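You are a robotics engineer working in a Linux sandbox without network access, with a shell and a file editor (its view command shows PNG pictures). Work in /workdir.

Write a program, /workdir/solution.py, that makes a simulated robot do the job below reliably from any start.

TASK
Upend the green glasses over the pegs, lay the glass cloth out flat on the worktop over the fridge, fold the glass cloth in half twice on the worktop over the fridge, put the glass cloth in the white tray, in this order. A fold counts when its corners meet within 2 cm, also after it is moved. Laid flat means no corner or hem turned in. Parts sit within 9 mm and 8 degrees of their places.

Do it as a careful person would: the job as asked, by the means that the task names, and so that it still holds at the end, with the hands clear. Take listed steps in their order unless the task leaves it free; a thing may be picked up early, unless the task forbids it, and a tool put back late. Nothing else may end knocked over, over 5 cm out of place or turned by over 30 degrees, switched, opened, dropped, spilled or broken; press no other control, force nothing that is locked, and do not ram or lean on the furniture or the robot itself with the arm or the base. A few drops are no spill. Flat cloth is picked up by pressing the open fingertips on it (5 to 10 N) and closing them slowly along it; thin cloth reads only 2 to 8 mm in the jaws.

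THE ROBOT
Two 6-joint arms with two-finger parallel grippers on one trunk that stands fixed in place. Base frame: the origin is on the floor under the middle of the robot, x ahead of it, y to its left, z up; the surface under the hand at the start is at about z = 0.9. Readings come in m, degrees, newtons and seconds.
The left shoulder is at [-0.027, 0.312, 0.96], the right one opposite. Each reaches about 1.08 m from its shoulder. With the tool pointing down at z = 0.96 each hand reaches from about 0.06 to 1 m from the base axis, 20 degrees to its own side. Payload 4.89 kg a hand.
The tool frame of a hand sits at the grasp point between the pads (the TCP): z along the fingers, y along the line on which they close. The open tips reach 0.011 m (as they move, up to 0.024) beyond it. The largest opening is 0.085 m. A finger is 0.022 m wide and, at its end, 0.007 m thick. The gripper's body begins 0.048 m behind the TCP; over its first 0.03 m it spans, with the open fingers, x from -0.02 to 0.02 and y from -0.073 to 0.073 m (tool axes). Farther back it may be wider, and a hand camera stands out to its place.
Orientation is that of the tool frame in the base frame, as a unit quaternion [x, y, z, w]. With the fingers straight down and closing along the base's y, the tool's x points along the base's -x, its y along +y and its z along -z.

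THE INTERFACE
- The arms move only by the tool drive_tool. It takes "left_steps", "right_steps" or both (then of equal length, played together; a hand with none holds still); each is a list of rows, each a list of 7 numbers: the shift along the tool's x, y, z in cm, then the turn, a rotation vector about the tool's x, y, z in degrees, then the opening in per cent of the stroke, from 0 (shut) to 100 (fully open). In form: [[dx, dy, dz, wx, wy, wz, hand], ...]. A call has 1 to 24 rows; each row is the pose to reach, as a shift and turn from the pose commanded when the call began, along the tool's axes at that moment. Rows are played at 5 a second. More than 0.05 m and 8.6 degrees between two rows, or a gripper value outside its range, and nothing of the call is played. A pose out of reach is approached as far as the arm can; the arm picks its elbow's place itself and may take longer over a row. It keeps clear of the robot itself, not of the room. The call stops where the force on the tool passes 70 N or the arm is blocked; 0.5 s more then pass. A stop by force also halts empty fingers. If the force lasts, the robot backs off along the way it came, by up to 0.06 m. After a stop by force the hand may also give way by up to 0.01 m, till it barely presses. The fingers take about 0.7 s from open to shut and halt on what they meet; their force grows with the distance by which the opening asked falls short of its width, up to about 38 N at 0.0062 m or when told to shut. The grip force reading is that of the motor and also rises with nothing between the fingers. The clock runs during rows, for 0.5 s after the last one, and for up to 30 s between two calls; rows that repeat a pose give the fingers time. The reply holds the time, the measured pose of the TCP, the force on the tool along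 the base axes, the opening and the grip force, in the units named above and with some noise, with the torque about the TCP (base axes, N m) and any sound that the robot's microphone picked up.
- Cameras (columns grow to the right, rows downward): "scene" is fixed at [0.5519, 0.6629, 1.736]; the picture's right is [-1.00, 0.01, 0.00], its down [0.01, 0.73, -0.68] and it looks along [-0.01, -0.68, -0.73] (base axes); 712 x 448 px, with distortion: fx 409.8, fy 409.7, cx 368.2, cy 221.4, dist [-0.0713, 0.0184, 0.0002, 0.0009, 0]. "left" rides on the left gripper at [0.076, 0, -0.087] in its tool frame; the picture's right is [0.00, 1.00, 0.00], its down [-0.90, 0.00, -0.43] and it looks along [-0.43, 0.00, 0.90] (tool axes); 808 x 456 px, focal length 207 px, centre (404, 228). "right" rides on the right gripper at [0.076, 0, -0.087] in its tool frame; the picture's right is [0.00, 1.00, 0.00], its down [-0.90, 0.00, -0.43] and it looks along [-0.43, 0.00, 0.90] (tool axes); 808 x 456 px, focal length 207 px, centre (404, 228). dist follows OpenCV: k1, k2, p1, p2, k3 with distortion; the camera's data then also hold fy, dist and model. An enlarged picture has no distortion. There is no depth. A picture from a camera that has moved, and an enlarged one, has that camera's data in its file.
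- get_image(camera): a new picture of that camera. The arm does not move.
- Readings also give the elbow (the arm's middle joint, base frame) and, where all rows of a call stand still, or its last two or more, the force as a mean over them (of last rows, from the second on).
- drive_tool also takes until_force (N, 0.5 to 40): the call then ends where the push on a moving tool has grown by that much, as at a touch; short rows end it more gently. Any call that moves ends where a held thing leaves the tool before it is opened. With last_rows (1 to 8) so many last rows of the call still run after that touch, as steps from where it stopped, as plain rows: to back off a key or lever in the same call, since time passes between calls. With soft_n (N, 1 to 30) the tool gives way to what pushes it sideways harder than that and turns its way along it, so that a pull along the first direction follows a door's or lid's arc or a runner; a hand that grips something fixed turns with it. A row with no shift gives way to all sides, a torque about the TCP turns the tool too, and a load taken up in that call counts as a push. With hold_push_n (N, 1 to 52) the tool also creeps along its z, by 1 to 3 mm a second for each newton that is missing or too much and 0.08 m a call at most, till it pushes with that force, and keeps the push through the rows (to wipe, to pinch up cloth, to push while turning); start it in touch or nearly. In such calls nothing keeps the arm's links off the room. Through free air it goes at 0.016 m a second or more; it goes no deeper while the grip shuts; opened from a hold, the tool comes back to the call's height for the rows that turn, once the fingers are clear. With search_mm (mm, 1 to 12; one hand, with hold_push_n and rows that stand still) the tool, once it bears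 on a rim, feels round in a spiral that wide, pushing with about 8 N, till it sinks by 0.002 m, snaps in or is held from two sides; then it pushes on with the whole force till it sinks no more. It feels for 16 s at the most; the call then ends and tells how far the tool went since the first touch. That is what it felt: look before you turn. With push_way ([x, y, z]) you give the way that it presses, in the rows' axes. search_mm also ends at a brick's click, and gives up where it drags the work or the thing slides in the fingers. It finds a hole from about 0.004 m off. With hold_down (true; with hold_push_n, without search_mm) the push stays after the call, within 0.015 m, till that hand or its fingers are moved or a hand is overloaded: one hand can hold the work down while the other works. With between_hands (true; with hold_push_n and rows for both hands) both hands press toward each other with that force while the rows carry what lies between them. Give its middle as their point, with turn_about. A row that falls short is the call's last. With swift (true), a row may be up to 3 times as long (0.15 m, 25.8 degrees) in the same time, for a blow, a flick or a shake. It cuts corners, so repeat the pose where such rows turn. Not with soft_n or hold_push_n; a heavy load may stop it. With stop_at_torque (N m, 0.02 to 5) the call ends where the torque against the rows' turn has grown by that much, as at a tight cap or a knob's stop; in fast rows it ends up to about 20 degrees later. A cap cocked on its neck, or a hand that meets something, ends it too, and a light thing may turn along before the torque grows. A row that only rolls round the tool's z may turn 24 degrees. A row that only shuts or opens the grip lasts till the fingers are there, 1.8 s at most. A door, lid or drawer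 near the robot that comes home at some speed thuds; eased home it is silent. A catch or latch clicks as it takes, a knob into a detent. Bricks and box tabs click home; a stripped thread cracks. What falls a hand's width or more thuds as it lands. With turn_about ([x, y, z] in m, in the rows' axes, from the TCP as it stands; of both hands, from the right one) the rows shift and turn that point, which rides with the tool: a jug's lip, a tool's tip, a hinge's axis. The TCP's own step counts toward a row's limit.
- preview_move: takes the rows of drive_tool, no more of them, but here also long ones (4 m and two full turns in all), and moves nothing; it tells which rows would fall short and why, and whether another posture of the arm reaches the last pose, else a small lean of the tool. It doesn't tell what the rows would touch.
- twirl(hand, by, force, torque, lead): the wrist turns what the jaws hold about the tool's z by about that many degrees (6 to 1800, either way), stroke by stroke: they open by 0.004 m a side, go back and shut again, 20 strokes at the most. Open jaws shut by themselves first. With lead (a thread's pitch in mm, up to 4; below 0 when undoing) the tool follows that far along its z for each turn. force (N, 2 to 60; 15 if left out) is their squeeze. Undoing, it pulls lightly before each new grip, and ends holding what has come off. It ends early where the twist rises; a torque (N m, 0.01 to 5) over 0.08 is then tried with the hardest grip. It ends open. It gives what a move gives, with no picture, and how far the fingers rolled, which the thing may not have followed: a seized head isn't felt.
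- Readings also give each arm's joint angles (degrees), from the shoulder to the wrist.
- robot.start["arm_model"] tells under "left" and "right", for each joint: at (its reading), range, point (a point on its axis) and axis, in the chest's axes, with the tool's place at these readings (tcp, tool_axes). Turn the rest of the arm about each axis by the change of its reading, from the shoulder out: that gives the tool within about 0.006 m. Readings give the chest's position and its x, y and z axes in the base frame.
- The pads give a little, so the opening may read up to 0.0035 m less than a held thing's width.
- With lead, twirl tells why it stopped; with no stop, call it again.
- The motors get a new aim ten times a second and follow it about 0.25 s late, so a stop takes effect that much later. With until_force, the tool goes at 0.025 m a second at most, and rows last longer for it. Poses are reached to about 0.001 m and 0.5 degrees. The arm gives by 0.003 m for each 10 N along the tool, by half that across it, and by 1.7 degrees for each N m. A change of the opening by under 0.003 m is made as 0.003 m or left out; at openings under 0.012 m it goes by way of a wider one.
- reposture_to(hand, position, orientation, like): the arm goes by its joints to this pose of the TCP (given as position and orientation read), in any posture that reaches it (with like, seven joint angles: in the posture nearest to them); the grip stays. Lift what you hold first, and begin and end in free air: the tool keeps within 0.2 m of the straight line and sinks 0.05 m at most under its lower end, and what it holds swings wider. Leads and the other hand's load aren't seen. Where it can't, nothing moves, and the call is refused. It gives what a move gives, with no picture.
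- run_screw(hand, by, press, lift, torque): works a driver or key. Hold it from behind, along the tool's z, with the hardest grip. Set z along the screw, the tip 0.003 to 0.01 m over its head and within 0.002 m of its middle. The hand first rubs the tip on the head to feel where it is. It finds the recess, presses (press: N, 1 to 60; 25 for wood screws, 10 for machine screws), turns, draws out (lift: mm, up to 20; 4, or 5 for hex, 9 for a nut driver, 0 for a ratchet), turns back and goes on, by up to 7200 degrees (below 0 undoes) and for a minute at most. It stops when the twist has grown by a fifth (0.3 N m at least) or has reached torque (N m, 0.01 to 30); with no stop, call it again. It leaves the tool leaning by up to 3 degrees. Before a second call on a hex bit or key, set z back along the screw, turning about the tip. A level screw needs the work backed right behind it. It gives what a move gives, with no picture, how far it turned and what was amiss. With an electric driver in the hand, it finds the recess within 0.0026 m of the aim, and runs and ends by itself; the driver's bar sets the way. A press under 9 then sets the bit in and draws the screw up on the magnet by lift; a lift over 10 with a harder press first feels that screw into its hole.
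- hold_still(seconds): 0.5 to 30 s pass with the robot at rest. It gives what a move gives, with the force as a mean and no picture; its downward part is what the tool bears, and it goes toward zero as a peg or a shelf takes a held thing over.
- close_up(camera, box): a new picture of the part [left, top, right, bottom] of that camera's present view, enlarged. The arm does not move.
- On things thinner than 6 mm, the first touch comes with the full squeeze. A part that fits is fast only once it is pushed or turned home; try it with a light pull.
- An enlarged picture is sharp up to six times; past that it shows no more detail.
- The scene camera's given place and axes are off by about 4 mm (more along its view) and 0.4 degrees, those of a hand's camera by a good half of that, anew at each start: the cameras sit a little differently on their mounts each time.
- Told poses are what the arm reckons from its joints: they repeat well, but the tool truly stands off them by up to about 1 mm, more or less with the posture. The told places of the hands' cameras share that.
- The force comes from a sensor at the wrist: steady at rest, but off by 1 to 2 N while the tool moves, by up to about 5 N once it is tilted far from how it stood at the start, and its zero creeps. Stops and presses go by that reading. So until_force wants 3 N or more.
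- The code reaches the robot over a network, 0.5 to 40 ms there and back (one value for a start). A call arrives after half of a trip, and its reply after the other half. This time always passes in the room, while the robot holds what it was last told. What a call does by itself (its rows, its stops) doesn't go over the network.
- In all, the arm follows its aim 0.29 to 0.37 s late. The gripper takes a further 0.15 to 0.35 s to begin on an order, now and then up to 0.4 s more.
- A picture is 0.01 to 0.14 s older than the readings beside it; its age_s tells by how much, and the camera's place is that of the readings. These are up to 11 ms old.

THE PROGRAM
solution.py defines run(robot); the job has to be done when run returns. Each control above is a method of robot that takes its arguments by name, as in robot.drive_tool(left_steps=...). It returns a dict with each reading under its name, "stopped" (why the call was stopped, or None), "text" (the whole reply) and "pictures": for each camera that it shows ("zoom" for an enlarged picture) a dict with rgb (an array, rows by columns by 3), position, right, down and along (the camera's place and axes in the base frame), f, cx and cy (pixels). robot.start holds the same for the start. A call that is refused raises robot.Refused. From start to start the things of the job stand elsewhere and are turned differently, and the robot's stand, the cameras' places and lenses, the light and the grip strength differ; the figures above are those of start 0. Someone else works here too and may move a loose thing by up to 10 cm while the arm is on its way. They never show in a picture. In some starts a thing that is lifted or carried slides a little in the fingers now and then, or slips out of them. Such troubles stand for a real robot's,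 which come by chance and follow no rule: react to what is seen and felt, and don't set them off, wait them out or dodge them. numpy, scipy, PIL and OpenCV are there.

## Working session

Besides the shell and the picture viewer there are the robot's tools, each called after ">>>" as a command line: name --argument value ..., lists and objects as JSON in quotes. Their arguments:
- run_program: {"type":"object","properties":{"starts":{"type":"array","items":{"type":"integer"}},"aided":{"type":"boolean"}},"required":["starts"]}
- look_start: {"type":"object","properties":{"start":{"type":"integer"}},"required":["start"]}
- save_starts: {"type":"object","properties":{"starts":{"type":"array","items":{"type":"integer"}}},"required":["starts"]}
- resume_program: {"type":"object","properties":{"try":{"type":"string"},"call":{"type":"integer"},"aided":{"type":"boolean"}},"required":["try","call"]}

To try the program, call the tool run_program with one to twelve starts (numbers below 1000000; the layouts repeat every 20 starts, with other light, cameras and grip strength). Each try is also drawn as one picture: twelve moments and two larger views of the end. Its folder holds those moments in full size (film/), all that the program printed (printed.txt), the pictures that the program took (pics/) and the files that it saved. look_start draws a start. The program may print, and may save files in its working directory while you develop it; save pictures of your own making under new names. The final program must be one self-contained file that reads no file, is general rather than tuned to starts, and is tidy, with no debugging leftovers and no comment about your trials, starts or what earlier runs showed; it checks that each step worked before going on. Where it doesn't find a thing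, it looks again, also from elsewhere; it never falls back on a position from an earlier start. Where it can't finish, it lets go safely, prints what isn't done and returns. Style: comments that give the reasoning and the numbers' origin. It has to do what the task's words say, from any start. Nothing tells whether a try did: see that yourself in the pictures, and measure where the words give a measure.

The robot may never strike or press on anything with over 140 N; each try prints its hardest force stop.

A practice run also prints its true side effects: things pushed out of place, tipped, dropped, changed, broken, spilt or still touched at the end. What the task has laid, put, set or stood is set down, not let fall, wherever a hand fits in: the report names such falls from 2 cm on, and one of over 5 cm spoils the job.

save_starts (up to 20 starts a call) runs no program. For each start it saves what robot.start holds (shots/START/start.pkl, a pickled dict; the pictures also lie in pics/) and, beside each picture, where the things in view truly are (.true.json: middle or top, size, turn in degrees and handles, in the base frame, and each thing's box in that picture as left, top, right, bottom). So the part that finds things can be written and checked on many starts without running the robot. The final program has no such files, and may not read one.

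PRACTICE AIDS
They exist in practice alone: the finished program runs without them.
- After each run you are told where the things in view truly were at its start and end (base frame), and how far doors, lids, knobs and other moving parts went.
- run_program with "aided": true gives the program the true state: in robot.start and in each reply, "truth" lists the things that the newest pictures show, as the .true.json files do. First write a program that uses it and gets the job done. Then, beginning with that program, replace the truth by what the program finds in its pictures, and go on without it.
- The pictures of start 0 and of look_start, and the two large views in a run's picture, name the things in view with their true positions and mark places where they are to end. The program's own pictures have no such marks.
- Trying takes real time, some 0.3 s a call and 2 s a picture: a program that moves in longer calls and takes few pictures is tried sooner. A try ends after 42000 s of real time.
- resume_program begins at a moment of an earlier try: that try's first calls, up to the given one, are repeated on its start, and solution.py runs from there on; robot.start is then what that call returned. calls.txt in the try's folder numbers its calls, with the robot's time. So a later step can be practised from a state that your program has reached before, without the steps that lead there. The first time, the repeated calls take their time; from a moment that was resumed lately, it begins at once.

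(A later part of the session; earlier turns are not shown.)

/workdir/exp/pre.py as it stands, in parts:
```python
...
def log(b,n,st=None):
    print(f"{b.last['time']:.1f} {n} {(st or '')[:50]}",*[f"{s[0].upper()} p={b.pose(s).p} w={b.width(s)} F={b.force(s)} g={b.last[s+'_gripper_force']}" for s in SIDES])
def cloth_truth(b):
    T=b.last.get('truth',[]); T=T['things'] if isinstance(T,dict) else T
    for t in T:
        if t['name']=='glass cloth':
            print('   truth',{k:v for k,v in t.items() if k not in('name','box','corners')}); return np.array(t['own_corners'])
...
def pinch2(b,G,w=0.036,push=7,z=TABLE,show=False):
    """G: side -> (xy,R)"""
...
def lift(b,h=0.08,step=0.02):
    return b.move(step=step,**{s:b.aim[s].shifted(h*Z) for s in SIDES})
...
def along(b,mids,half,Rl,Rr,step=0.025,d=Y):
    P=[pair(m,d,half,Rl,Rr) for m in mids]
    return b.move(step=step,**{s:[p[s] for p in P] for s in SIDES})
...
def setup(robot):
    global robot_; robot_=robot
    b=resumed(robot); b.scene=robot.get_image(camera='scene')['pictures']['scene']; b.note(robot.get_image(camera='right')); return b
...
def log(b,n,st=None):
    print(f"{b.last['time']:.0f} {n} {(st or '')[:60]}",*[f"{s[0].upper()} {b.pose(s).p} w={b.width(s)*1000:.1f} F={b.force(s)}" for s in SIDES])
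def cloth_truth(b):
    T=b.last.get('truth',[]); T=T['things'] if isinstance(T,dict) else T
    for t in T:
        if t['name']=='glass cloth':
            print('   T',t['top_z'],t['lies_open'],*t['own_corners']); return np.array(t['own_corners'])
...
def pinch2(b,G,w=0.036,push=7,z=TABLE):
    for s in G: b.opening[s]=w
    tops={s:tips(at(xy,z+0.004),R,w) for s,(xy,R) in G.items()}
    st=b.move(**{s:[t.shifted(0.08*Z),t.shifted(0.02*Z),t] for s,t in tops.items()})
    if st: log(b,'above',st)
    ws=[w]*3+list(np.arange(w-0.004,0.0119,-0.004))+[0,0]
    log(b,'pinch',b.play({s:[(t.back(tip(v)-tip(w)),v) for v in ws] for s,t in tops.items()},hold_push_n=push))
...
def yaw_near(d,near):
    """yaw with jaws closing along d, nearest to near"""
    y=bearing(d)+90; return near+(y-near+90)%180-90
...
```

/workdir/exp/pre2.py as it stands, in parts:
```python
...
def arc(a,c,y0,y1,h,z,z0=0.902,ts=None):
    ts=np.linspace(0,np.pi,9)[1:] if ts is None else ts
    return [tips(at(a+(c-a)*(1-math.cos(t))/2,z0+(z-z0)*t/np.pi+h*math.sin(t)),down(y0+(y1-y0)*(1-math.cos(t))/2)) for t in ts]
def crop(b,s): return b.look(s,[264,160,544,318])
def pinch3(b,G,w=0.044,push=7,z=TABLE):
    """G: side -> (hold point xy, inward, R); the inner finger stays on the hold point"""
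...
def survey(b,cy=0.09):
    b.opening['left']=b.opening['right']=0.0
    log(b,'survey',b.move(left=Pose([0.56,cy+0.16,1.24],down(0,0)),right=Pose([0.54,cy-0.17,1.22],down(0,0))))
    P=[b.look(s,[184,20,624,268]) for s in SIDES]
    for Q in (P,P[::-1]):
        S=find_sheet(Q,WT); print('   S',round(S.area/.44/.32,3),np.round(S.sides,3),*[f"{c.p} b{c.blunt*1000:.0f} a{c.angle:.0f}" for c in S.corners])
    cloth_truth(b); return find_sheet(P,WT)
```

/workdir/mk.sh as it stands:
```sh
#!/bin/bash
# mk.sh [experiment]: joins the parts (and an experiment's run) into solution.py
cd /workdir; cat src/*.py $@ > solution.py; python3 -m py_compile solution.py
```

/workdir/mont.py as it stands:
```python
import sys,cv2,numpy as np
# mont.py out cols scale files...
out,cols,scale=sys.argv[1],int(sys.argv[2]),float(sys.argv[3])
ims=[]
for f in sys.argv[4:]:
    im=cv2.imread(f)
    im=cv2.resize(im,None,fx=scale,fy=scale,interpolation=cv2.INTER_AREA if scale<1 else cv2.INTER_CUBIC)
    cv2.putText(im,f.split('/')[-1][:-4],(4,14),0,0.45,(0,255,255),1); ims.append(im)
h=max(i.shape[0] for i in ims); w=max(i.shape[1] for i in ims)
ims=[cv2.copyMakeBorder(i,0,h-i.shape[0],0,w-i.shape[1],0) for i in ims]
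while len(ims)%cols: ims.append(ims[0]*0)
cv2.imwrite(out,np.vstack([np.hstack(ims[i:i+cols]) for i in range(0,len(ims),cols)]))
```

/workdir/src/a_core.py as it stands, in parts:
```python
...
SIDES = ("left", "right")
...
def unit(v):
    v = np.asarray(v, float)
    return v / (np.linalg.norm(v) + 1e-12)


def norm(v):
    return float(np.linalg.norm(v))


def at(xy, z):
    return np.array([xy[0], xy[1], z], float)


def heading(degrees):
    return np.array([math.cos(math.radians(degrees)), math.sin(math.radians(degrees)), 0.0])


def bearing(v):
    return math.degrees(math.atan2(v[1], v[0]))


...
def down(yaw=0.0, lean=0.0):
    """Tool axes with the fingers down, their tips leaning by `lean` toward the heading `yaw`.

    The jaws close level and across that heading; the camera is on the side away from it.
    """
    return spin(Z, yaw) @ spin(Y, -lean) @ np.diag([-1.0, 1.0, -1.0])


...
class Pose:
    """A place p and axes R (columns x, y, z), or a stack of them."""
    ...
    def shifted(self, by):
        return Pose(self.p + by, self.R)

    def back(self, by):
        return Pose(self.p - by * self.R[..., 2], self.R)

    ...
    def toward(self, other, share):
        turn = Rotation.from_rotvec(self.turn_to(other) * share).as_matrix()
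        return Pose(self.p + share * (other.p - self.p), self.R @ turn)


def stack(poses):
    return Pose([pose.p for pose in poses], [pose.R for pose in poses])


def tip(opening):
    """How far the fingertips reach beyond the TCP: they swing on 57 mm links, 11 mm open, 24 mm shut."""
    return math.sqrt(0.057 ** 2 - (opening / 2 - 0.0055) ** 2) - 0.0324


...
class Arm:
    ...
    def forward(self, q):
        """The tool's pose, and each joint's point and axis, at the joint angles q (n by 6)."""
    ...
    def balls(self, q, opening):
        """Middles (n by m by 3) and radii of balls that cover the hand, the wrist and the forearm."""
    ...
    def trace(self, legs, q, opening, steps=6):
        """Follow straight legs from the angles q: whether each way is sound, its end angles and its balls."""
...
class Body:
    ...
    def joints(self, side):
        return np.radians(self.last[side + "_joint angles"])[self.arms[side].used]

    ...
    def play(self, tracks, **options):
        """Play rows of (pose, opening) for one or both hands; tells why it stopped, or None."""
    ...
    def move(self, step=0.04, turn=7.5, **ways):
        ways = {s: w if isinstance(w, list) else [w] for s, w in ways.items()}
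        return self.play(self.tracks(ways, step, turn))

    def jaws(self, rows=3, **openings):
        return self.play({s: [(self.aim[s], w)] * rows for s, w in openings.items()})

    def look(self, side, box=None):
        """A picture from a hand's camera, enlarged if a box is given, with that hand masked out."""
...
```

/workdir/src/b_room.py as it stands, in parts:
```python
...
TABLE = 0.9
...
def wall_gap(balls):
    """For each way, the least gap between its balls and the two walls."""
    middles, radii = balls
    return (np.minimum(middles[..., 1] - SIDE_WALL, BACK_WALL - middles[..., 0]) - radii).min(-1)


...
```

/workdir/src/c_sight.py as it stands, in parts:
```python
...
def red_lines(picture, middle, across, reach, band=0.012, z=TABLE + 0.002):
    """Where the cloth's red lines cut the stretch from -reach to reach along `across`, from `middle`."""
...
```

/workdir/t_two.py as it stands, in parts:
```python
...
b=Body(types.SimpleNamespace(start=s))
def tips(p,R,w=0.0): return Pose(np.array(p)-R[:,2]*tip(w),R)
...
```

>>> resume_program --try "runs/013_start0" --call 193 --aided true

```text
start 0: the program ran to its end; ended at 440 s after 45 calls; force stops 0; side effects: none; picture: runs/017_start0/film.png
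truly, at the start (base frame, m): peg board middle [0.861, -0.254, 0.947], turned -72.0 degrees; green juice glass middle [0.638, -0.128, 0.97], turned -93.0 degrees; green juice glass middle [0.671, -0.285, 0.97], turned -112.0 degrees; green juice glass middle [0.689, -0.37, 0.97], turned -83.0 degrees; green juice glass middle [0.68, -0.442, 0.97], turned -90.0 degrees; green juice glass middle [0.675, -0.522, 0.97], turned -99.0 degrees; glass cloth middle [0.473, -0.271, 0.916], its own corners [[0.364, -0.347, 0.901], [0.594, -0.361, 0.903], [0.588, -0.199, 0.901], [0.357, -0.215, 0.901]], 28% lying open; worktop over the fridge top [0.57, 0.06, 0.9], turned -90.0 degrees; cloth tray top [0.454, -0.483, 0.904], turned -1.0 degrees; white tray middle [0.454, -0.483, 0.915], turned -1.0 degrees
truly, at the end (base frame, m): peg board middle [0.86, -0.254, 0.947], turned -72.0 degrees; green juice glass middle [0.817, -0.118, 0.986], turned -147.0 degrees; green juice glass middle [0.838, -0.186, 0.986], turned -127.0 degrees; green juice glass middle [0.904, -0.384, 0.986], turned -27.0 degrees; green juice glass middle [0.883, -0.32, 0.986], turned 140.0 degrees; green juice glass middle [0.862, -0.252, 0.986], turned 161.0 degrees; glass cloth middle [0.567, 0.095, 0.904], its own corners [[0.425, 0.312, 0.901], [0.422, -0.1, 0.901], [0.698, -0.125, 0.904], [0.701, 0.299, 0.901]], 87% lying open; worktop over the fridge top [0.57, 0.06, 0.9], turned -90.0 degrees; cloth tray top [0.454, -0.483, 0.904], turned -1.0 degrees; small wine glass middle [0.62, 0.495, 0.976], turned -90.0 degrees; teaspoon middle [0.65, 0.415, 0.907], turned -4.0 degrees; kitchen scale tare button middle [0.864, 0.205, 0.919], slid to -0.0 (shut 0.0, open 0.002)
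truly, parts that move: kitchen scale tare button slides from 0 (shut) to 2 (open) mm: -0 at the start, -0 to -0 on the way, -0 at the end; fridge wall switch turns from 0 (shut) to 14 (open) degrees: -0 at the start, -0 to -0 on the way, -0 at the end; kettle switch turns from 0 (shut) to 14 (open) degrees: 0 at the start, 0 to 0 on the way, 0 at the end
.435, -0.108, 0.901] [0.706, -0.124, 0.906] [0.711, 0.3, 0.901]
left [-70.  -31.5   5.   42.   73. ]
right [-59.  -36.5  -1.5  32.   71. ]
389 pinch  L [0.573 0.287 0.925] w=2.3 F=[ 1.4 -2.8  7.7] M=[-0.1, -0.02, 0.01] R [ 0.569 -0.095  0.927] w=2.7 F=[0.  2.5 7.3] M=[0.0, -0.03, 0.01]
   T 0.925 0.84 [0.448, 0.323, 0.901] [0.45, -0.112, 0.901] [0.689, -0.127, 0.906] [0.698, 0.304, 0.901]
left [-86.  -48.   54.   94.5]
right [-83.  -42.  -19.5  50.5  86.5]
392 unpinch  L [0.573 0.287 0.922] w=49.9 F=[-0.6  0.9  6.1] M=[-0.08, 0.11, 0.01] R [ 0.569 -0.096  0.923] w=50.3 F=[-0.9 -0.2  7.6] M=[-0.08, 0.03, 0.01]
   T 0.918 0.89 [0.43, 0.316, 0.901] [0.429, -0.106, 0.901] [0.694, -0.124, 0.906] [0.705, 0.299, 0.901]
left [-28.    3.   40.5  79. ]
right [-29.5   8.5  45.   79.5]
412 pinch  L [0.502 0.292 0.925] w=3.5 F=[2.4 0.5 7. ] M=[0.01, 0.17, -0.02] R [ 0.503 -0.09   0.926] w=7.4 F=[-1.5 -0.5 10.2] M=[-0.05, 0.08, 0.01]
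   T 0.926 0.82 [0.458, 0.318, 0.901] [0.452, -0.099, 0.901] [0.693, -0.127, 0.906] [0.699, 0.303, 0.901]
left [-110.   -42.5   48.5   87.5]
right [ 0.  41.5 78.5]
415 unpinch  L [0.501 0.292 0.919] w=64.7 F=[-1.4  1.   7.3] M=[-0.09, 0.09, 0.01] R [ 0.503 -0.09   0.92 ] w=64.7 F=[-0.1 -0.3  7.3] M=[-0.02, 0.06, 0.02]
   T 0.923 0.87 [0.424, 0.312, 0.901] [0.423, -0.1, 0.901] [0.693, -0.127, 0.906] [0.699, 0.302, 0.901]
left [-95.5 -41.   -2.   38. ]
right [-89.  -77.5 -41.   -2.5  35. ]
432 pinch  L [0.628 0.285 0.925] w=2.7 F=[-1.1  0.1  8.9] M=[0.07, 0.13, 0.01] R [ 0.623 -0.1    0.926] w=2.7 F=[-0.3  2.3  9.4] M=[-0.04, 0.02, 0.0]
   T 0.938 0.83 [0.425, 0.312, 0.901] [0.422, -0.1, 0.901] [0.661, -0.113, 0.938] [0.681, 0.302, 0.901]
left [-94.  -60.5 -20.   24. ]
right [-88.5 -58.5 -20. ]
436 unpinch  L [0.629 0.285 0.923] w=44.5 F=[ 0.1 -1.1  8.5] M=[-0.1, 0.15, 0.0] R [ 0.623 -0.1    0.924] w=44.9 F=[-0.7  0.3  8.6] M=[-0.14, 0.03, 0.01]
   T 0.921 0.87 [0.425, 0.312, 0.901] [0.422, -0.1, 0.901] [0.698, -0.125, 0.904] [0.701, 0.299, 0.901]
440 survey  L [0.56  0.25  1.236] w=0.0 F=[ 1.3  1.7 -1.1] M=[-0.23, 0.21, -0.01] R [ 0.54  -0.081  1.216] w=0.0 F=[0.  0.7 0.4] M=[-0.08, 0.0, -0.01]
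   S 0.84 [0.416 0.278 0.428 0.278] [0.426 0.317] b2 a87 [ 0.418 -0.099] b1 a104 [ 0.695 -0.129] b0 a93 [0.704 0.299] b6 a96
   S 0.83 [0.42  0.274 0.427 0.28 ] [0.428 0.317] b1 a87 [ 0.422 -0.103] b1 a99 [ 0.694 -0.132] b0 a92 [0.707 0.295] b5 a94
   T 0.921 0.87 [0.425, 0.312, 0.901] [0.422, -0.1, 0.901] [0.698, -0.125, 0.904] [0.701, 0.299, 0.901]
```

```bash
cd /workdir && r=$(ls -d runs/*|tail -1); head -22 $r/printed.txt; python3 mont.py v/a.png 4 0.5 $(ls $r/pics/*zoom.png | sort -t/ -k4 -n | tail -10)
```

```text
   T 0.91 0.99 [0.415, 0.318, 0.901] [0.42, -0.112, 0.901] [0.725, -0.12, 0.907] [0.723, 0.305, 0.901]
left [-75.5 -36.5   3.   42.5  83. ]
right [-73.5 -34.5   4.5  43.   82. ]
375 pinch  L [0.573 0.292 0.925] w=2.3 F=[-0.3  0.2  6.8] M=[-0.09, 0.18, 0.01] R [ 0.579 -0.096  0.927] w=2.0 F=[1.3 0.3 6.4] M=[-0.02, -0.07, 0.0]
   T 0.917 0.88 [0.44, 0.324, 0.901] [0.435, -0.108, 0.901] [0.699, -0.126, 0.907] [0.705, 0.306, 0.901]
left [-91.5 -53.   22.5  62.5 103.5]
right [-110.   -64.5  -31.5    1.    50.5   89. ]
378 unpinch  L [0.574 0.292 0.922] w=50.3 F=[-0.9  0.8  6.5] M=[-0.08, 0.09, 0.0] R [ 0.578 -0.097  0.923] w=50.3 F=[-0.5  0.   7.3] M=[-0.08, 0.07, 0.0]
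   T 0.918 0.92 [0.426, 0.314, 0.901] [0.435, -0.108, 0.901] [0.706, -0.124, 0.906] [0.711, 0.3, 0.901]
left [-70.  -31.5   5.   42.   73. ]
right [-59.  -36.5  -1.5  32.   71. ]
389 pinch  L [0.573 0.287 0.925] w=2.3 F=[ 1.4 -2.8  7.7] M=[-0.1, -0.02, 0.01] R [ 0.569 -0.095  0.927] w=2.7 F=[0.  2.5 7.3] M=[0.0, -0.03, 0.01]
   T 0.925 0.84 [0.448, 0.323, 0.901] [0.45, -0.112, 0.901] [0.689, -0.127, 0.906] [0.698, 0.304, 0.901]
left [-86.  -48.   54.   94.5]
right [-83.  -42.  -19.5  50.5  86.5]
392 unpinch  L [0.573 0.287 0.922] w=49.9 F=[-0.6  0.9  6.1] M=[-0.08, 0.11, 0.01] R [ 0.569 -0.096  0.923] w=50.3 F=[-0.9 -0.2  7.6] M=[-0.08, 0.03, 0.01]
   T 0.918 0.89 [0.43, 0.316, 0.901] [0.429, -0.106, 0.901] [0.694, -0.124, 0.906] [0.705, 0.299, 0.901]
left [-28.    3.   40.5  79. ]
right [-29.5   8.5  45.   79.5]
412 pinch  L [0.502 0.292 0.925] w=3.5 F=[2.4 0.5 7. ] M=[0.01, 0.17, -0.02] R [ 0.503 -0.09   0.926] w=7.4 F=[-1.5 -0.5 10.2] M=[-0.05, 0.08, 0.01]
   T 0.926 0.82 [0.458, 0.318, 0.901] [0.452, -0.099, 0.901] [0.693, -0.127, 0.906] [0.699, 0.303, 0.901]
left [-110.   -42.5   48.5   87.5]
```

View /workdir/v/a.png

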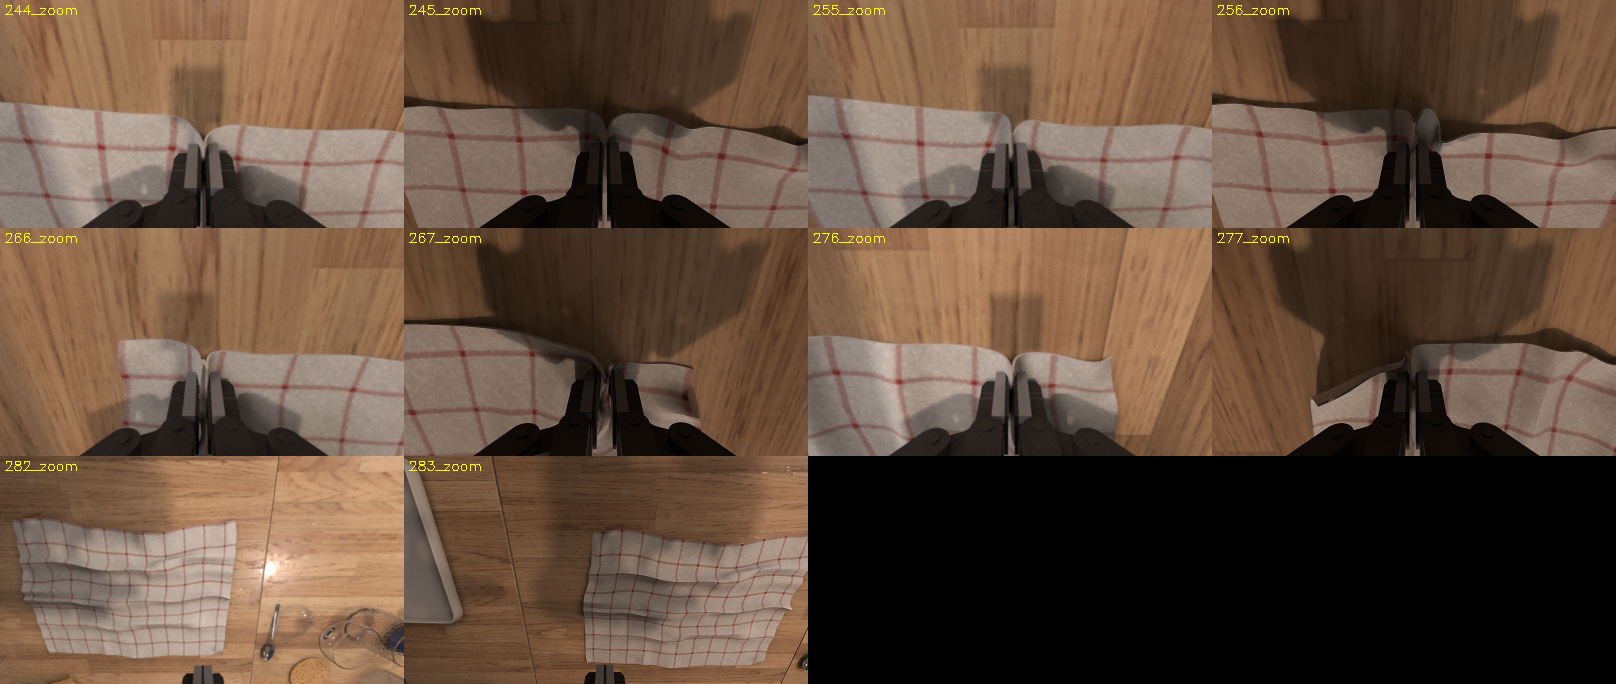

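```bash
cd /workdir
cat > t_tray.py <<'EOF'
from t_two import *
import itertools
def axes(az,lean,cam):
    """fingers leaning toward az; jaws close in the y-z plane as nearly as can be; camera toward cam*x"""
    z=heading(az)*math.sin(math.radians(lean))-Z*math.cos(math.radians(lean))
    y=unit(np.cross(z,cam*X)); return np.array([np.cross(y,z),y,z]).T
def allballs(A,q):
    m,r=A.balls(q,0.0); _,pts,ax=A.forward(q)
    return m,r
def options(side,x,y,z,cam):
    A=b.arms[side]; ang=[(az,l) for az in range(-130,-49,10) for l in range(0,71,5)]
    y0=0.05; R0=down(0 if cam<0 else (179 if side=='right' else -179))
    n=len(ang)
    leg=lambda p,R: stack([Pose(p,R)]*n)
    pre=[leg([.5,.2 if side=='left' else -.1,1.15],down(-90 if side=='left' else 90) if (cam>0 or side=='left') else down(0)),leg([x,-.05,1.15],R0)]
    ok,q,_=A.trace(pre+[stack([tips([x,y,z],axes(a,l,cam)) for a,l in ang])],b.joints(side),0.0,steps=12)
    m,r=allballs(A,q); wall=wall_gap((m,r))
    keep=ok&(wall>0.008)
    return [ang[i] for i in np.where(keep)[0]],m[keep],r,wall[keep]
if __name__=='__main__':
  for tx in (.45,.50):
   for (y,z) in ((-.565,1.05),(-.5,.985),(-.43,.915)):
    for camr in (1,-1):
      aL,mL,r,wL=options('left',tx-.09,y,z,-1); aR,mR,_,wR=options('right',tx+.09,y,z,camr)
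      if not aL or not aR: print(tx,y,camr,len(aL),len(aR)); continue
      res=[]
      for i in range(len(aL)):
        d=(np.linalg.norm(mL[i][None,:,None]-mR[:,None],axis=-1)-r[:,None]-r[None]).min((1,2))
        res+=[(round(float(d[j]),3),aL[i],aR[j],round(float(wR[j]),3)) for j in range(len(aR))]
      good=[t for t in res if t[0]>.02]
      print(tx,y,'cam',camr,len(aL),len(aR),'best',max(res),'least lean',min(good,key=lambda t:t[1][1]+t[2][1]+.2*abs(t[1][0]+90)+.2*abs(t[2][0]+90)) if good else None)
EOF
python3 t_tray.py
```

```text
0.45 -0.565 cam 1 46 12 best (0.13, (-70, 70), (-130, 55), 0.025) least lean (0.026, (-90, 45), (-120, 55), 0.026)
0.45 -0.565 cam -1 46 74 best (0.134, (-60, 70), (-130, 45), 0.016) least lean (0.021, (-80, 45), (-90, 30), 0.016)
0.45 -0.5 cam 1 85 18 best (0.165, (-50, 70), (-130, 60), 0.091) least lean (0.021, (-90, 30), (-130, 50), 0.078)
0.45 -0.5 cam -1 85 107 best (0.165, (-50, 70), (-130, 60), 0.091) least lean (0.022, (-90, 25), (-120, 15), 0.008)
0.45 -0.43 cam 1 126 30 best (0.165, (-50, 70), (-130, 70), 0.132) least lean (0.021, (-90, 15), (-130, 40), 0.109)
0.45 -0.43 cam -1 126 135 best (0.165, (-50, 70), (-130, 70), 0.132) least lean (0.021, (-60, 15), (-90, 0), 0.019)
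0.5 -0.565 cam 1 34 12 best (0.117, (-60, 70), (-120, 55), 0.026) least lean (0.023, (-80, 45), (-120, 55), 0.026)
0.5 -0.565 cam -1 34 72 best (0.127, (-70, 70), (-130, 45), 0.014) least lean (0.021, (-80, 45), (-90, 30), 0.013)
0.5 -0.5 cam 1 77 18 best (0.163, (-50, 70), (-130, 50), 0.077) least lean (0.025, (-100, 30), (-130, 50), 0.077)
0.5 -0.5 cam -1 77 105 best (0.164, (-50, 70), (-130, 45), 0.067) least lean (0.021, (-70, 25), (-90, 15), 0.014)
0.5 -0.43 cam 1 116 29 best (0.165, (-50, 70), (-130, 70), 0.133) least lean (0.036, (-90, 20), (-130, 40), 0.108)
0.5 -0.43 cam -1 116 135 best (0.165, (-50, 70), (-130, 70), 0.133) least lean (0.021, (-60, 15), (-90, 0), 0.015)
```

```bash
cd /workdir && python3 -c "
from t_two import *
print([np.degrees(b.arms[s].limits).tolist() for s in SIDES])"
cat > exp/e8.py <<'EOF'
def lay_path(end,d,L,z=0.912,floor=TABLE):
    d=at(d,0)
    return [at(end,floor+L+0.025)-d*(L+0.05),at(end,floor+L-0.005)-d*(L+0.02),at(end,floor+0.04)-d*0.05,at(end,z)]
def rollaxes(az,lean,cam=-1):
    z=heading(az)*math.sin(math.radians(lean))-Z*math.cos(math.radians(lean))
    y=unit(np.cross(z,cam*X)); return np.array([np.cross(y,z),y,z]).T
def midfold(b,S,sides,yaws,w,L,end,d,z,push=9,inset=0.022):
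    c=[k.p for k in S.corners]; m={s:(c[i]+c[(i+1)%4])/2 for s,i in sides.items()}
    e=unit(m['left']-m['right']); P=dict(left=m['left']-inset*e,right=m['right']+inset*e); a=np.array([-e[1],e[0]])
    R={s:down(yaw_near(a,yaws[s])) for s in SIDES}
    b.opening['left']=b.opening['right']=w
    log(b,'hover',b.move(**{s:[Pose(at(P[s],1.1),R[s]),Pose(at(P[s],.96),R[s])] for s in SIDES}))
    for s in SIDES:
        Ls=red_lines(b.look(s),P[s],a,.1); print(s,Ls*1000); P[s]=P[s]+a*Ls[np.argmin(abs(Ls))]
    pinch2(b,{s:(P[s],R[s]) for s in SIDES},w=w,push=push); cloth_truth(b)
    for s in SIDES: b.look(s,[224,120,584,323])
    half=norm(P['left']-P['right'])/2; mid=(P['left']+P['right'])/2
    log(b,'up',along(b,[at(mid,TABLE+L+0.06)],half,R['left'],R['right'],step=0.03,d=at(e,0))); cloth_truth(b)
    R={s:down(yaws[s]) for s in SIDES}; e=np.round(at(e,0))
    log(b,'lay',along(b,[p+tip(0)*Z for p in lay_path(end,d,L,z)],half,R['left'],R['right'],d=e)); cloth_truth(b)
    b.jaws(left=0.025,right=0.025)
    b.move(step=0.01,**{k:b.aim[k].shifted(0.04*d) for k in SIDES}); lift(b,0.15,0.04)
def carry(b,S,tray,w=0.05):
    c=[k.p for k in S.corners]; e=unit(c[3]-c[2]); a=np.array([-e[1],e[0]])   # a: inward (-x)
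    P=dict(left=c[3]-0.025*e+0.008*a,right=c[2]+0.025*e+0.008*a)
    R=dict(left=down(yaw_near(a,-90)),right=down(yaw_near(a,90)))
    b.opening['left']=b.opening['right']=w
    log(b,'hover',b.move(**{s:Pose(at(P[s],1.1),R[s]) for s in SIDES}))
    pinch2(b,{s:(P[s],R[s]) for s in SIDES},w=w,push=9); cloth_truth(b)
    for s in SIDES: b.look(s,[224,120,584,323])
    half=norm(P['left']-P['right'])/2; mid=(P['left']+P['right'])/2
    log(b,'up',along(b,[at(mid,1.13)],half,R['left'],R['right'],step=0.03,d=at(e,0))); cloth_truth(b)
    tx,ty=tray
    ways={s:[] for s in SIDES}
    def add(p,ang,Rl,Rr):
        ways['left'].append(tips(p+half*heading(ang),Rl)); ways['right'].append(tips(p-half*heading(ang),Rr))
    for t in (.33,.67,1):
        add(at(mid+t*(np.array([tx,-.15])-mid),1.11),90+90*t,Pose(0*Z,down(-90)).toward(Pose(0*Z,rollaxes(-80,30)),t).R,Pose(0*Z,down(90)).toward(Pose(0*Z,rollaxes(-130,30,1)),t).R)
    add(at((tx,ty-.082),1.11),180,rollaxes(-80,55),rollaxes(-125,55,1))
    log(b,'over',b.move(step=0.03,**ways)); cloth_truth(b); b.look('scene')
    ways={s:[] for s in SIDES}
    add(at((tx,ty-.082),1.05),180,rollaxes(-80,55),rollaxes(-125,55,1))
    add(at((tx,ty+.012),.95),180,rollaxes(-85,35),rollaxes(-130,42,1))
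    add(at((tx,ty+.057),.922),180,rollaxes(-85,28),rollaxes(-130,35,1))
    log(b,'lay',b.move(step=0.02,**ways)); cloth_truth(b); b.look('scene')
    b.jaws(left=0.028,right=0.028)
    log(b,'off',b.move(step=0.02,**{s:b.aim[s].back(0.1) for s in SIDES}))
    log(b,'off',b.move(left=[b.aim['left'].shifted([0,.2,.1]),Pose([.45,.1,1.2],down())]))
    b.move(right=[Pose([.55,-.3,1.2],down(90)),Pose([.5,-.4,1.2],down())]); b.look('right',[204,20,604,245]); cloth_truth(b)
def run(robot):
    b=setup(robot)
    S=survey(b)
    b.move(right=Pose([0.42,-0.05,1.15],down()))
    b.move(left=Pose([0.70,0.1,1.15],down()))
    midfold(b,S,dict(left=2,right=0),dict(left=0,right=0),0.05,0.195,(0.53,-0.02),-Y,0.912)
    b.move(right=Pose([0.42,-0.1,1.2],down()))
    S=survey(b)
    midfold(b,S,dict(left=3,right=1),dict(left=-90,right=90),0.056,0.132,(0.58,0.06),X,0.916,inset=.025)
    S=survey(b)
    carry(b,S,(.454,-.483))
EOF
./mk.sh exp/pre.py exp/pre2.py exp/e8.py
```

```text
[[[-170.0, 170.0], [-95.0, 112.0], [2.0, 164.0], [-66.0, 273.0], [-170.0, 170.0], [-175.0, 175.0]], [[-170.0, 170.0], [-95.0, 112.0], [2.0, 164.0], [-66.0, 273.0], [-170.0, 170.0], [-175.0, 175.0]]]
```

>>> resume_program --try "runs/013_start0" --call 193 --aided true

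```text
start 0: the program ran to its end; ended at 470 s after 55 calls; force stops 0; side effects: none; picture: runs/018_start0/film.png
truly, at the start (base frame, m): peg board middle [0.861, -0.254, 0.947], turned -72.0 degrees; green juice glass middle [0.638, -0.128, 0.97], turned -93.0 degrees; green juice glass middle [0.671, -0.285, 0.97], turned -112.0 degrees; green juice glass middle [0.689, -0.37, 0.97], turned -83.0 degrees; green juice glass middle [0.68, -0.442, 0.97], turned -90.0 degrees; green juice glass middle [0.675, -0.522, 0.97], turned -99.0 degrees; glass cloth middle [0.473, -0.271, 0.916], its own corners [[0.364, -0.347, 0.901], [0.594, -0.361, 0.903], [0.588, -0.199, 0.901], [0.357, -0.215, 0.901]], 28% lying open; worktop over the fridge top [0.57, 0.06, 0.9], turned -90.0 degrees; cloth tray top [0.454, -0.483, 0.904], turned -1.0 degrees; white tray middle [0.454, -0.483, 0.915], turned -1.0 degrees
truly, at the end (base frame, m): peg board middle [0.86, -0.254, 0.947], turned -72.0 degrees; green juice glass middle [0.817, -0.118, 0.986], turned -147.0 degrees; green juice glass middle [0.838, -0.186, 0.986], turned -127.0 degrees; green juice glass middle [0.904, -0.384, 0.986], turned -27.0 degrees; green juice glass middle [0.883, -0.32, 0.986], turned 140.0 degrees; green juice glass middle [0.862, -0.252, 0.986], turned 161.0 degrees; glass cloth middle [0.443, -0.473, 0.91], its own corners [[0.324, -0.545, 0.925], [0.338, -0.547, 0.909], [0.359, -0.563, 0.905], [0.361, -0.536, 0.905]], 27% lying open; worktop over the fridge top [0.57, 0.06, 0.9], turned -90.0 degrees; cloth tray top [0.454, -0.483, 0.904], turned -1.0 degrees; white tray middle [0.454, -0.483, 0.915], turned -1.0 degrees
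truly, parts that move: kitchen scale tare button slides from 0 (shut) to 2 (open) mm: -0 at the start, -0 to -0 on the way, -0 at the end; fridge wall switch turns from 0 (shut) to 14 (open) degrees: -0 at the start, -0 to -0 on the way, -0 at the end; kettle switch turns from 0 (shut) to 14 (open) degrees: 0 at the start, 0 to 0 on the way, 0 at the end
0.3  0.7 -1.1] R [ 0.533 -0.029  0.955] w=56.2 F=[-0.2  0.3  0.1]
left [-75.5 -35.    4.5  45.   84. ]
right [-93.5 -48.5  -5.   35.   73.5]
413 pinch  L [0.535 0.145 0.926] w=3.5 F=[ 1.1 -1.9  8.6] R [ 0.538 -0.029  0.927] w=4.3 F=[0.2 2.7 9.1]
   T 0.928 0.43 [0.412, 0.182, 0.902] [0.42, 0.178, 0.901] [0.672, 0.146, 0.901] [0.632, 0.135, 0.902]
416 up  L [0.54  0.146 1.088] w=3.1 F=[ 1.6  0.4 -1.3] R [ 0.534 -0.029  1.089] w=3.9 F=[-0.3  0.7  0.2]
   T 1.085 0.08 [0.532, 0.19, 0.948] [0.537, 0.181, 0.955] [0.536, 0.144, 0.923] [0.544, 0.148, 0.955]
420 lay  L [0.58  0.148 0.936] w=3.1 F=[0.  1.1 0.5] R [ 0.58  -0.028  0.937] w=4.3 F=[-0.4  0.9  0.7]
   T 0.933 0.25 [0.458, 0.192, 0.901] [0.466, 0.181, 0.901] [0.441, 0.143, 0.901] [0.502, 0.141, 0.906]
428 survey  L [0.56  0.249 1.236] w=0.0 F=[ 0.4  0.7 -0.7] R [ 0.542 -0.079  1.217] w=0.0 F=[0.1 0.6 0.2]
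   S 0.269 [0.257 0.129 0.219 0.144] [0.487 0.193] b1 a93 [ 0.494 -0.064] b-3 a116 [ 0.623 -0.06 ] b11 a92 [0.627 0.159] b-0 a109
   S 0.266 [0.249 0.131 0.218 0.157] [0.476 0.19 ] b7 a86 [ 0.495 -0.058] b-5 a121 [ 0.625 -0.054] b11 a98 [0.631 0.165] b2 a101
   T 0.927 0.28 [0.484, 0.191, 0.901] [0.492, 0.182, 0.901] [0.467, 0.144, 0.902] [0.528, 0.141, 0.906]
432 hover  L [0.618 0.134 1.095] w=49.9 F=[ 0.4  1.1 -0.4] R [ 0.616 -0.035  1.096] w=50.3 F=[-0.2  0.5  0.4]
443 pinch  L [0.619 0.135 0.927] w=4.3 F=[0.1 0.1 9.1] R [ 0.616 -0.035  0.928] w=5.1 F=[1.  1.6 9.1]
   T 0.931 0.25 [0.502, 0.19, 0.901] [0.51, 0.181, 0.901] [0.484, 0.146, 0.901] [0.546, 0.141, 0.906]
445 up  L [0.617 0.135 1.126] w=4.3 F=[ 1.   1.1 -0.6] R [ 0.616 -0.035  1.127] w=4.3 F=[0.3 0.6 0.2]
   T 1.129 0.08 [0.603, 0.19, 0.987] [0.606, 0.173, 0.986] [0.61, 0.146, 0.961] [0.619, 0.145, 0.995]
452 over  L [ 0.369 -0.543  1.119] w=4.3 F=[ 0.   3.1 -1.3] R [ 0.542 -0.545  1.124] w=4.3 F=[3.1 2.3 2. ]
   T 1.128 0.09 [0.318, -0.597, 1.002] [0.338, -0.579, 0.997] [0.355, -0.566, 0.964] [0.366, -0.561, 0.995]
456 lay  L [ 0.369 -0.414  0.939] w=4.3 F=[ 0.3  1.1 -1.4] R [ 0.538 -0.414  0.943] w=4.3 F=[1.7 0.4 2. ]
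   T 0.943 0.24 [0.324, -0.545, 0.924] [0.338, -0.546, 0.909] [0.358, -0.563, 0.905] [0.36, -0.535, 0.905]
460 off  L [ 0.365 -0.366  1.027] w=28.5 F=[ 1.3  1.4 -1.7] R [ 0.575 -0.369  1.024] w=28.5 F=[1.8 0.6 1.4]
463 off  L [0.448 0.101 1.195] w=28.5 F=[ 0.3  0.7 -0.7] R [ 0.575 -0.37   1.024] w=28.5 F=[2.1 1.  1.3]
   T 0.933 0.27 [0.324, -0.545, 0.925] [0.338, -0.547, 0.909] [0.359, -0.563, 0.905] [0.361, -0.536, 0.905]
```

```bash
cd /workdir && r=$(ls -d runs/*|tail -1); head -24 $r/printed.txt; python3 mont.py v/a.png 4 0.5 $(ls $r/pics/*{zoom,scene}.png | sort -t/ -k4 -n | tail -13)
```

```text
363 survey  L [0.561 0.251 1.24 ] w=0.0 F=[ 0.6  0.9 -1.2] R [ 0.541 -0.081  1.219] w=0.0 F=[0.1 0.6 0.3]
   S 0.956 [0.43  0.312 0.437 0.31 ] [0.416 0.321] b1 a89 [ 0.411 -0.109] b3 a99 [ 0.722 -0.129] b0 a85 [0.726 0.308] b8 a90
   S 0.947 [0.434 0.308 0.432 0.314] [0.413 0.323] b4 a80 [ 0.415 -0.111] b2 a99 [ 0.722 -0.127] b-1 a90 [0.727 0.305] b7 a90
   T 0.91 0.99 [0.415, 0.318, 0.901] [0.42, -0.112, 0.901] [0.725, -0.12, 0.907] [0.723, 0.305, 0.901]
370 hover  L [0.705 0.092 0.96 ] w=50.3 F=[ 0.4  0.8 -0.8] R [0.436 0.104 0.959] w=50.3 F=[0.6 0.4 0.4]
left [-78.5 -38.    2.   41.5  81. ]
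right [-89.5 -50.  -10.   30.   69.5]
380 pinch  L [0.705 0.094 0.925] w=3.5 F=[-1.4  1.2  8.6] R [0.436 0.095 0.926] w=5.1 F=[-0.3  1.5 10.2]
   T 0.922 0.89 [0.417, 0.295, 0.901] [0.432, -0.097, 0.901] [0.74, -0.087, 0.906] [0.723, 0.281, 0.901]
383 up  L [0.703 0.086 1.15 ] w=2.3 F=[ 0.1  0.7 -0.9] R [0.436 0.101 1.151] w=2.3 F=[ 0.4  0.3 -0.3]
   T 1.145 0.1 [0.415, 0.111, 0.926] [0.436, 0.101, 0.924] [0.74, 0.075, 0.939] [0.688, 0.114, 0.948]
388 lay  L [ 0.663 -0.02   0.931] w=2.3 F=[ 0.2  2.  -0.1] R [ 0.396 -0.021  0.932] w=2.3 F=[0.1 0.7 1. ]
   T 0.931 0.5 [0.373, 0.18, 0.901] [0.391, 0.178, 0.901] [0.702, 0.166, 0.901] [0.641, 0.163, 0.905]
397 survey  L [0.561 0.249 1.235] w=0.0 F=[ 1.3  0.6 -0.5] R [ 0.542 -0.08   1.215] w=0.0 F=[-0.3  0.5  0.5]
   S 0.499 [0.223 0.314 0.225 0.325] [0.379 0.182] b4 a87 [ 0.375 -0.041] b2 a88 [ 0.688 -0.066] b-0 a82 [0.703 0.159] b3 a90
   S 0.485 [0.219 0.312 0.224 0.323] [0.382 0.178] b3 a88 [ 0.379 -0.041] b1 a88 [ 0.69  -0.068] b3 a79 [0.704 0.155] b4 a90
   T 0.922 0.52 [0.38, 0.179, 0.901] [0.394, 0.177, 0.901] [0.705, 0.156, 0.901] [0.662, 0.146, 0.903]
402 hover  L [0.539 0.145 0.956] w=56.2 F=[ 0.3  0.7 -1.1] R [ 0.533 -0.029  0.955] w=56.2 F=[-0.2  0.3  0.1]
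left [-75.5 -35.    4.5  45.   84. ]
right [-93.5 -48.5  -5.   35.   73.5]
413 pinch  L [0.535 0.145 0.926] w=3.5 F=[ 1.1 -1.9  8.6] R [ 0.538 -0.029  0.927] w=4.3 F=[0.2 2.7 9.1]
   T 0.928 0.43 [0.412, 0.182, 0.902] [0.42, 0.178, 0.901] [0.672, 0.146, 0.901] [0.632, 0.135, 0.902]
416 up  L [0.54  0.146 1.088] w=3.1 F=[ 1.6  0.4 -1.3] R [ 0.534 -0.029  1.089] w=3.9 F=[-0.3  0.7  0.2]
   T 1.085 0.08 [0.532, 0.19, 0.948] [0.537, 0.181, 0.955] [0.536, 0.144, 0.923] [0.544, 0.148, 0.955]
```

View /workdir/v/a.png

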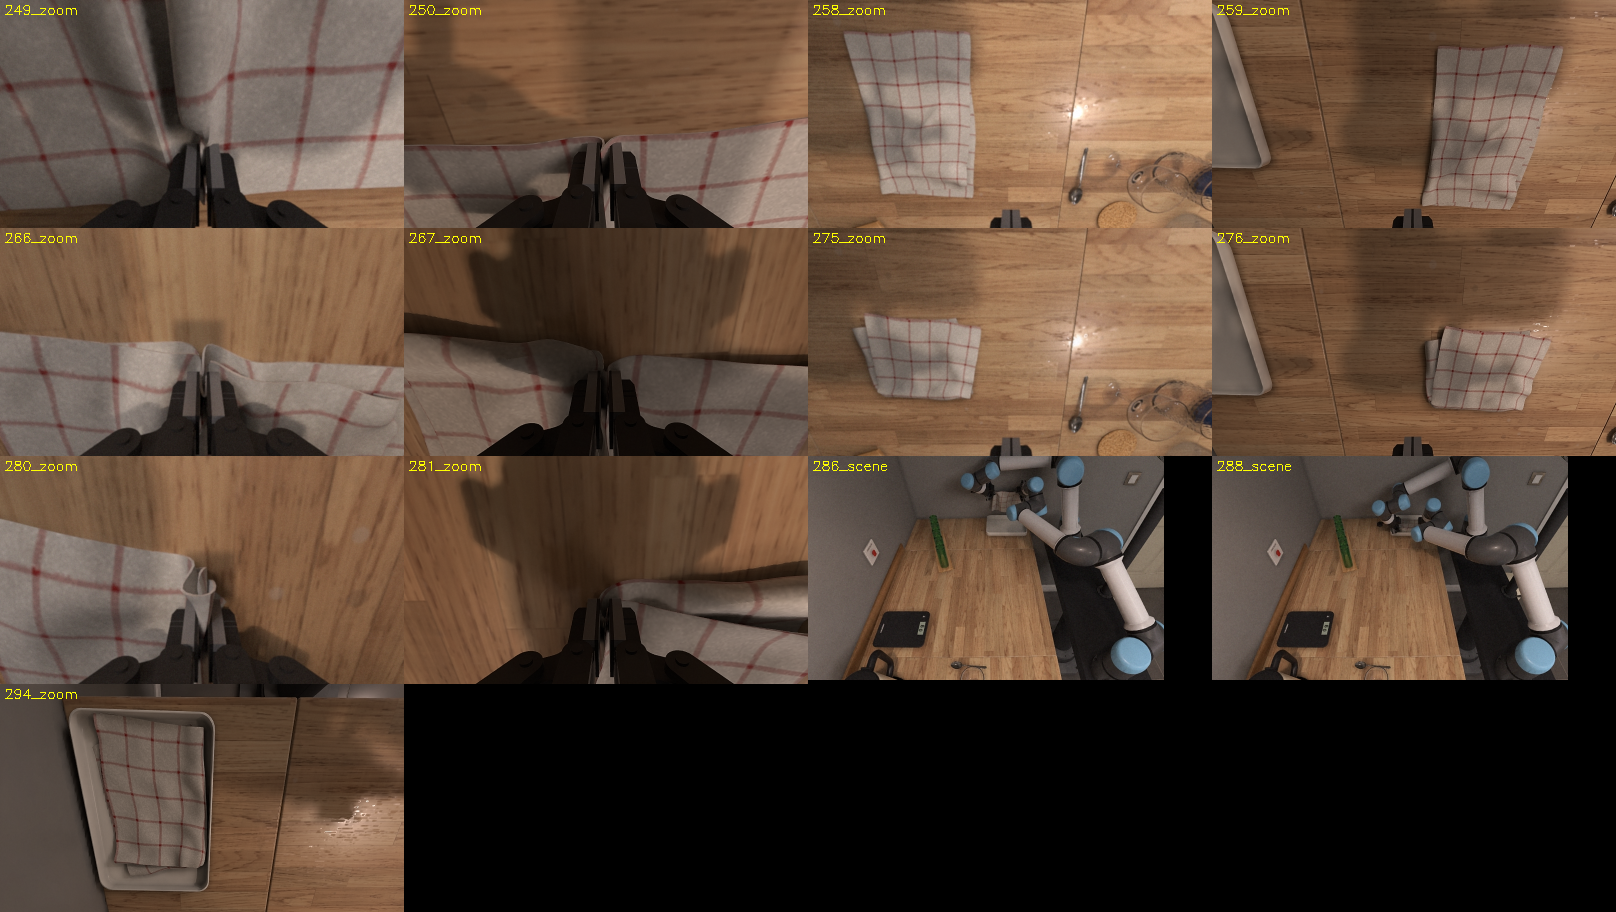

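```bash
cd /workdir
cat > exp/e9.py <<'EOF'
def iron(b,G,D=0.075,push=5,z=0.908):
    """G: side -> (corner xy, inward, R)"""
    def pose(s,v):
        p,d,R=G[s]; return tips(at(p+d*(D-0.0035-v/2),z),R,v)
    for s in G: b.opening[s]=0.014
    b.move(step=0.02,**{s:[pose(s,.014).shifted(0.035*Z),pose(s,.014)] for s in G})
    ws=[.014]*3+list(np.arange(.019,.08,.005))
    log(b,'iron',b.play({s:[(pose(s,v),v) for v in ws] for s in G},hold_push_n=push))
    b.move(**{s:b.aim[s].shifted(0.06*Z) for s in G})
def fold(b,S,moves,near,hold=0.034,w=0.044,r=0.034,z=0.912,single=False):
    G,P,I={}, {}, {}
    for side,(i,j) in moves.items():
        c0,c1=S.corners[i],S.corners[j]; y0=yaw_near(c0.inward,near[side])
        y1=y0+(bearing(-c1.inward)-bearing(c0.inward)+180)%360-180
        G[side]=(c0.p+hold*c0.inward,c0.inward,down(y0)); P[side]=[G[side][0],c1.p+r*c1.inward,y0,y1,0.4*norm(c1.p-c0.p)-0.02,z]
        I[side]=(c1.p,c1.inward,down(y1))
    b.move(**{k:Pose(at(p,1.1),R) for k,(p,d,R) in G.items()})
    pinch3(b,G,w=w); cloth_truth(b)
    log(b,'fold',b.move(step=0.02,**{k:arc(*P[k]) for k in moves}))
    crop(b,'right'); crop(b,'left'); cloth_truth(b)
    b.jaws(left=0.02,right=0.02); lift(b,0.04,0.04)
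    crop(b,'right'); crop(b,'left'); cloth_truth(b)
    if single:
        b.move(right=b.aim['right'].shifted([0,-.08,.05])); iron(b,{'left':I['left']}); crop(b,'left')
        b.move(left=b.aim['left'].shifted([0,.08,.05])); iron(b,{'right':I['right']}); crop(b,'right')
    else:
        iron(b,I); crop(b,'right'); crop(b,'left')
    cloth_truth(b); lift(b,0.1,0.04)
def run(robot):
    b=setup(robot)
    S=survey(b)
    b.move(right=Pose([0.44,-0.1,1.15],down()))
    b.move(left=Pose([0.68,0.1,1.15],down()))
    fold(b,S,dict(left=(3,2),right=(0,1)),dict(left=0,right=0))
    b.move(right=Pose([0.44,-0.2,1.2],down()))
    S=survey(b,0.05)
    fold(b,S,dict(left=(3,0),right=(2,1)),dict(left=-90,right=90),hold=0.038,r=0.038,w=0.048,z=0.915,single=True)
    S=survey(b,0.05)
EOF
./mk.sh exp/pre.py exp/pre2.py exp/e9.py
```

```text
(no output)
```

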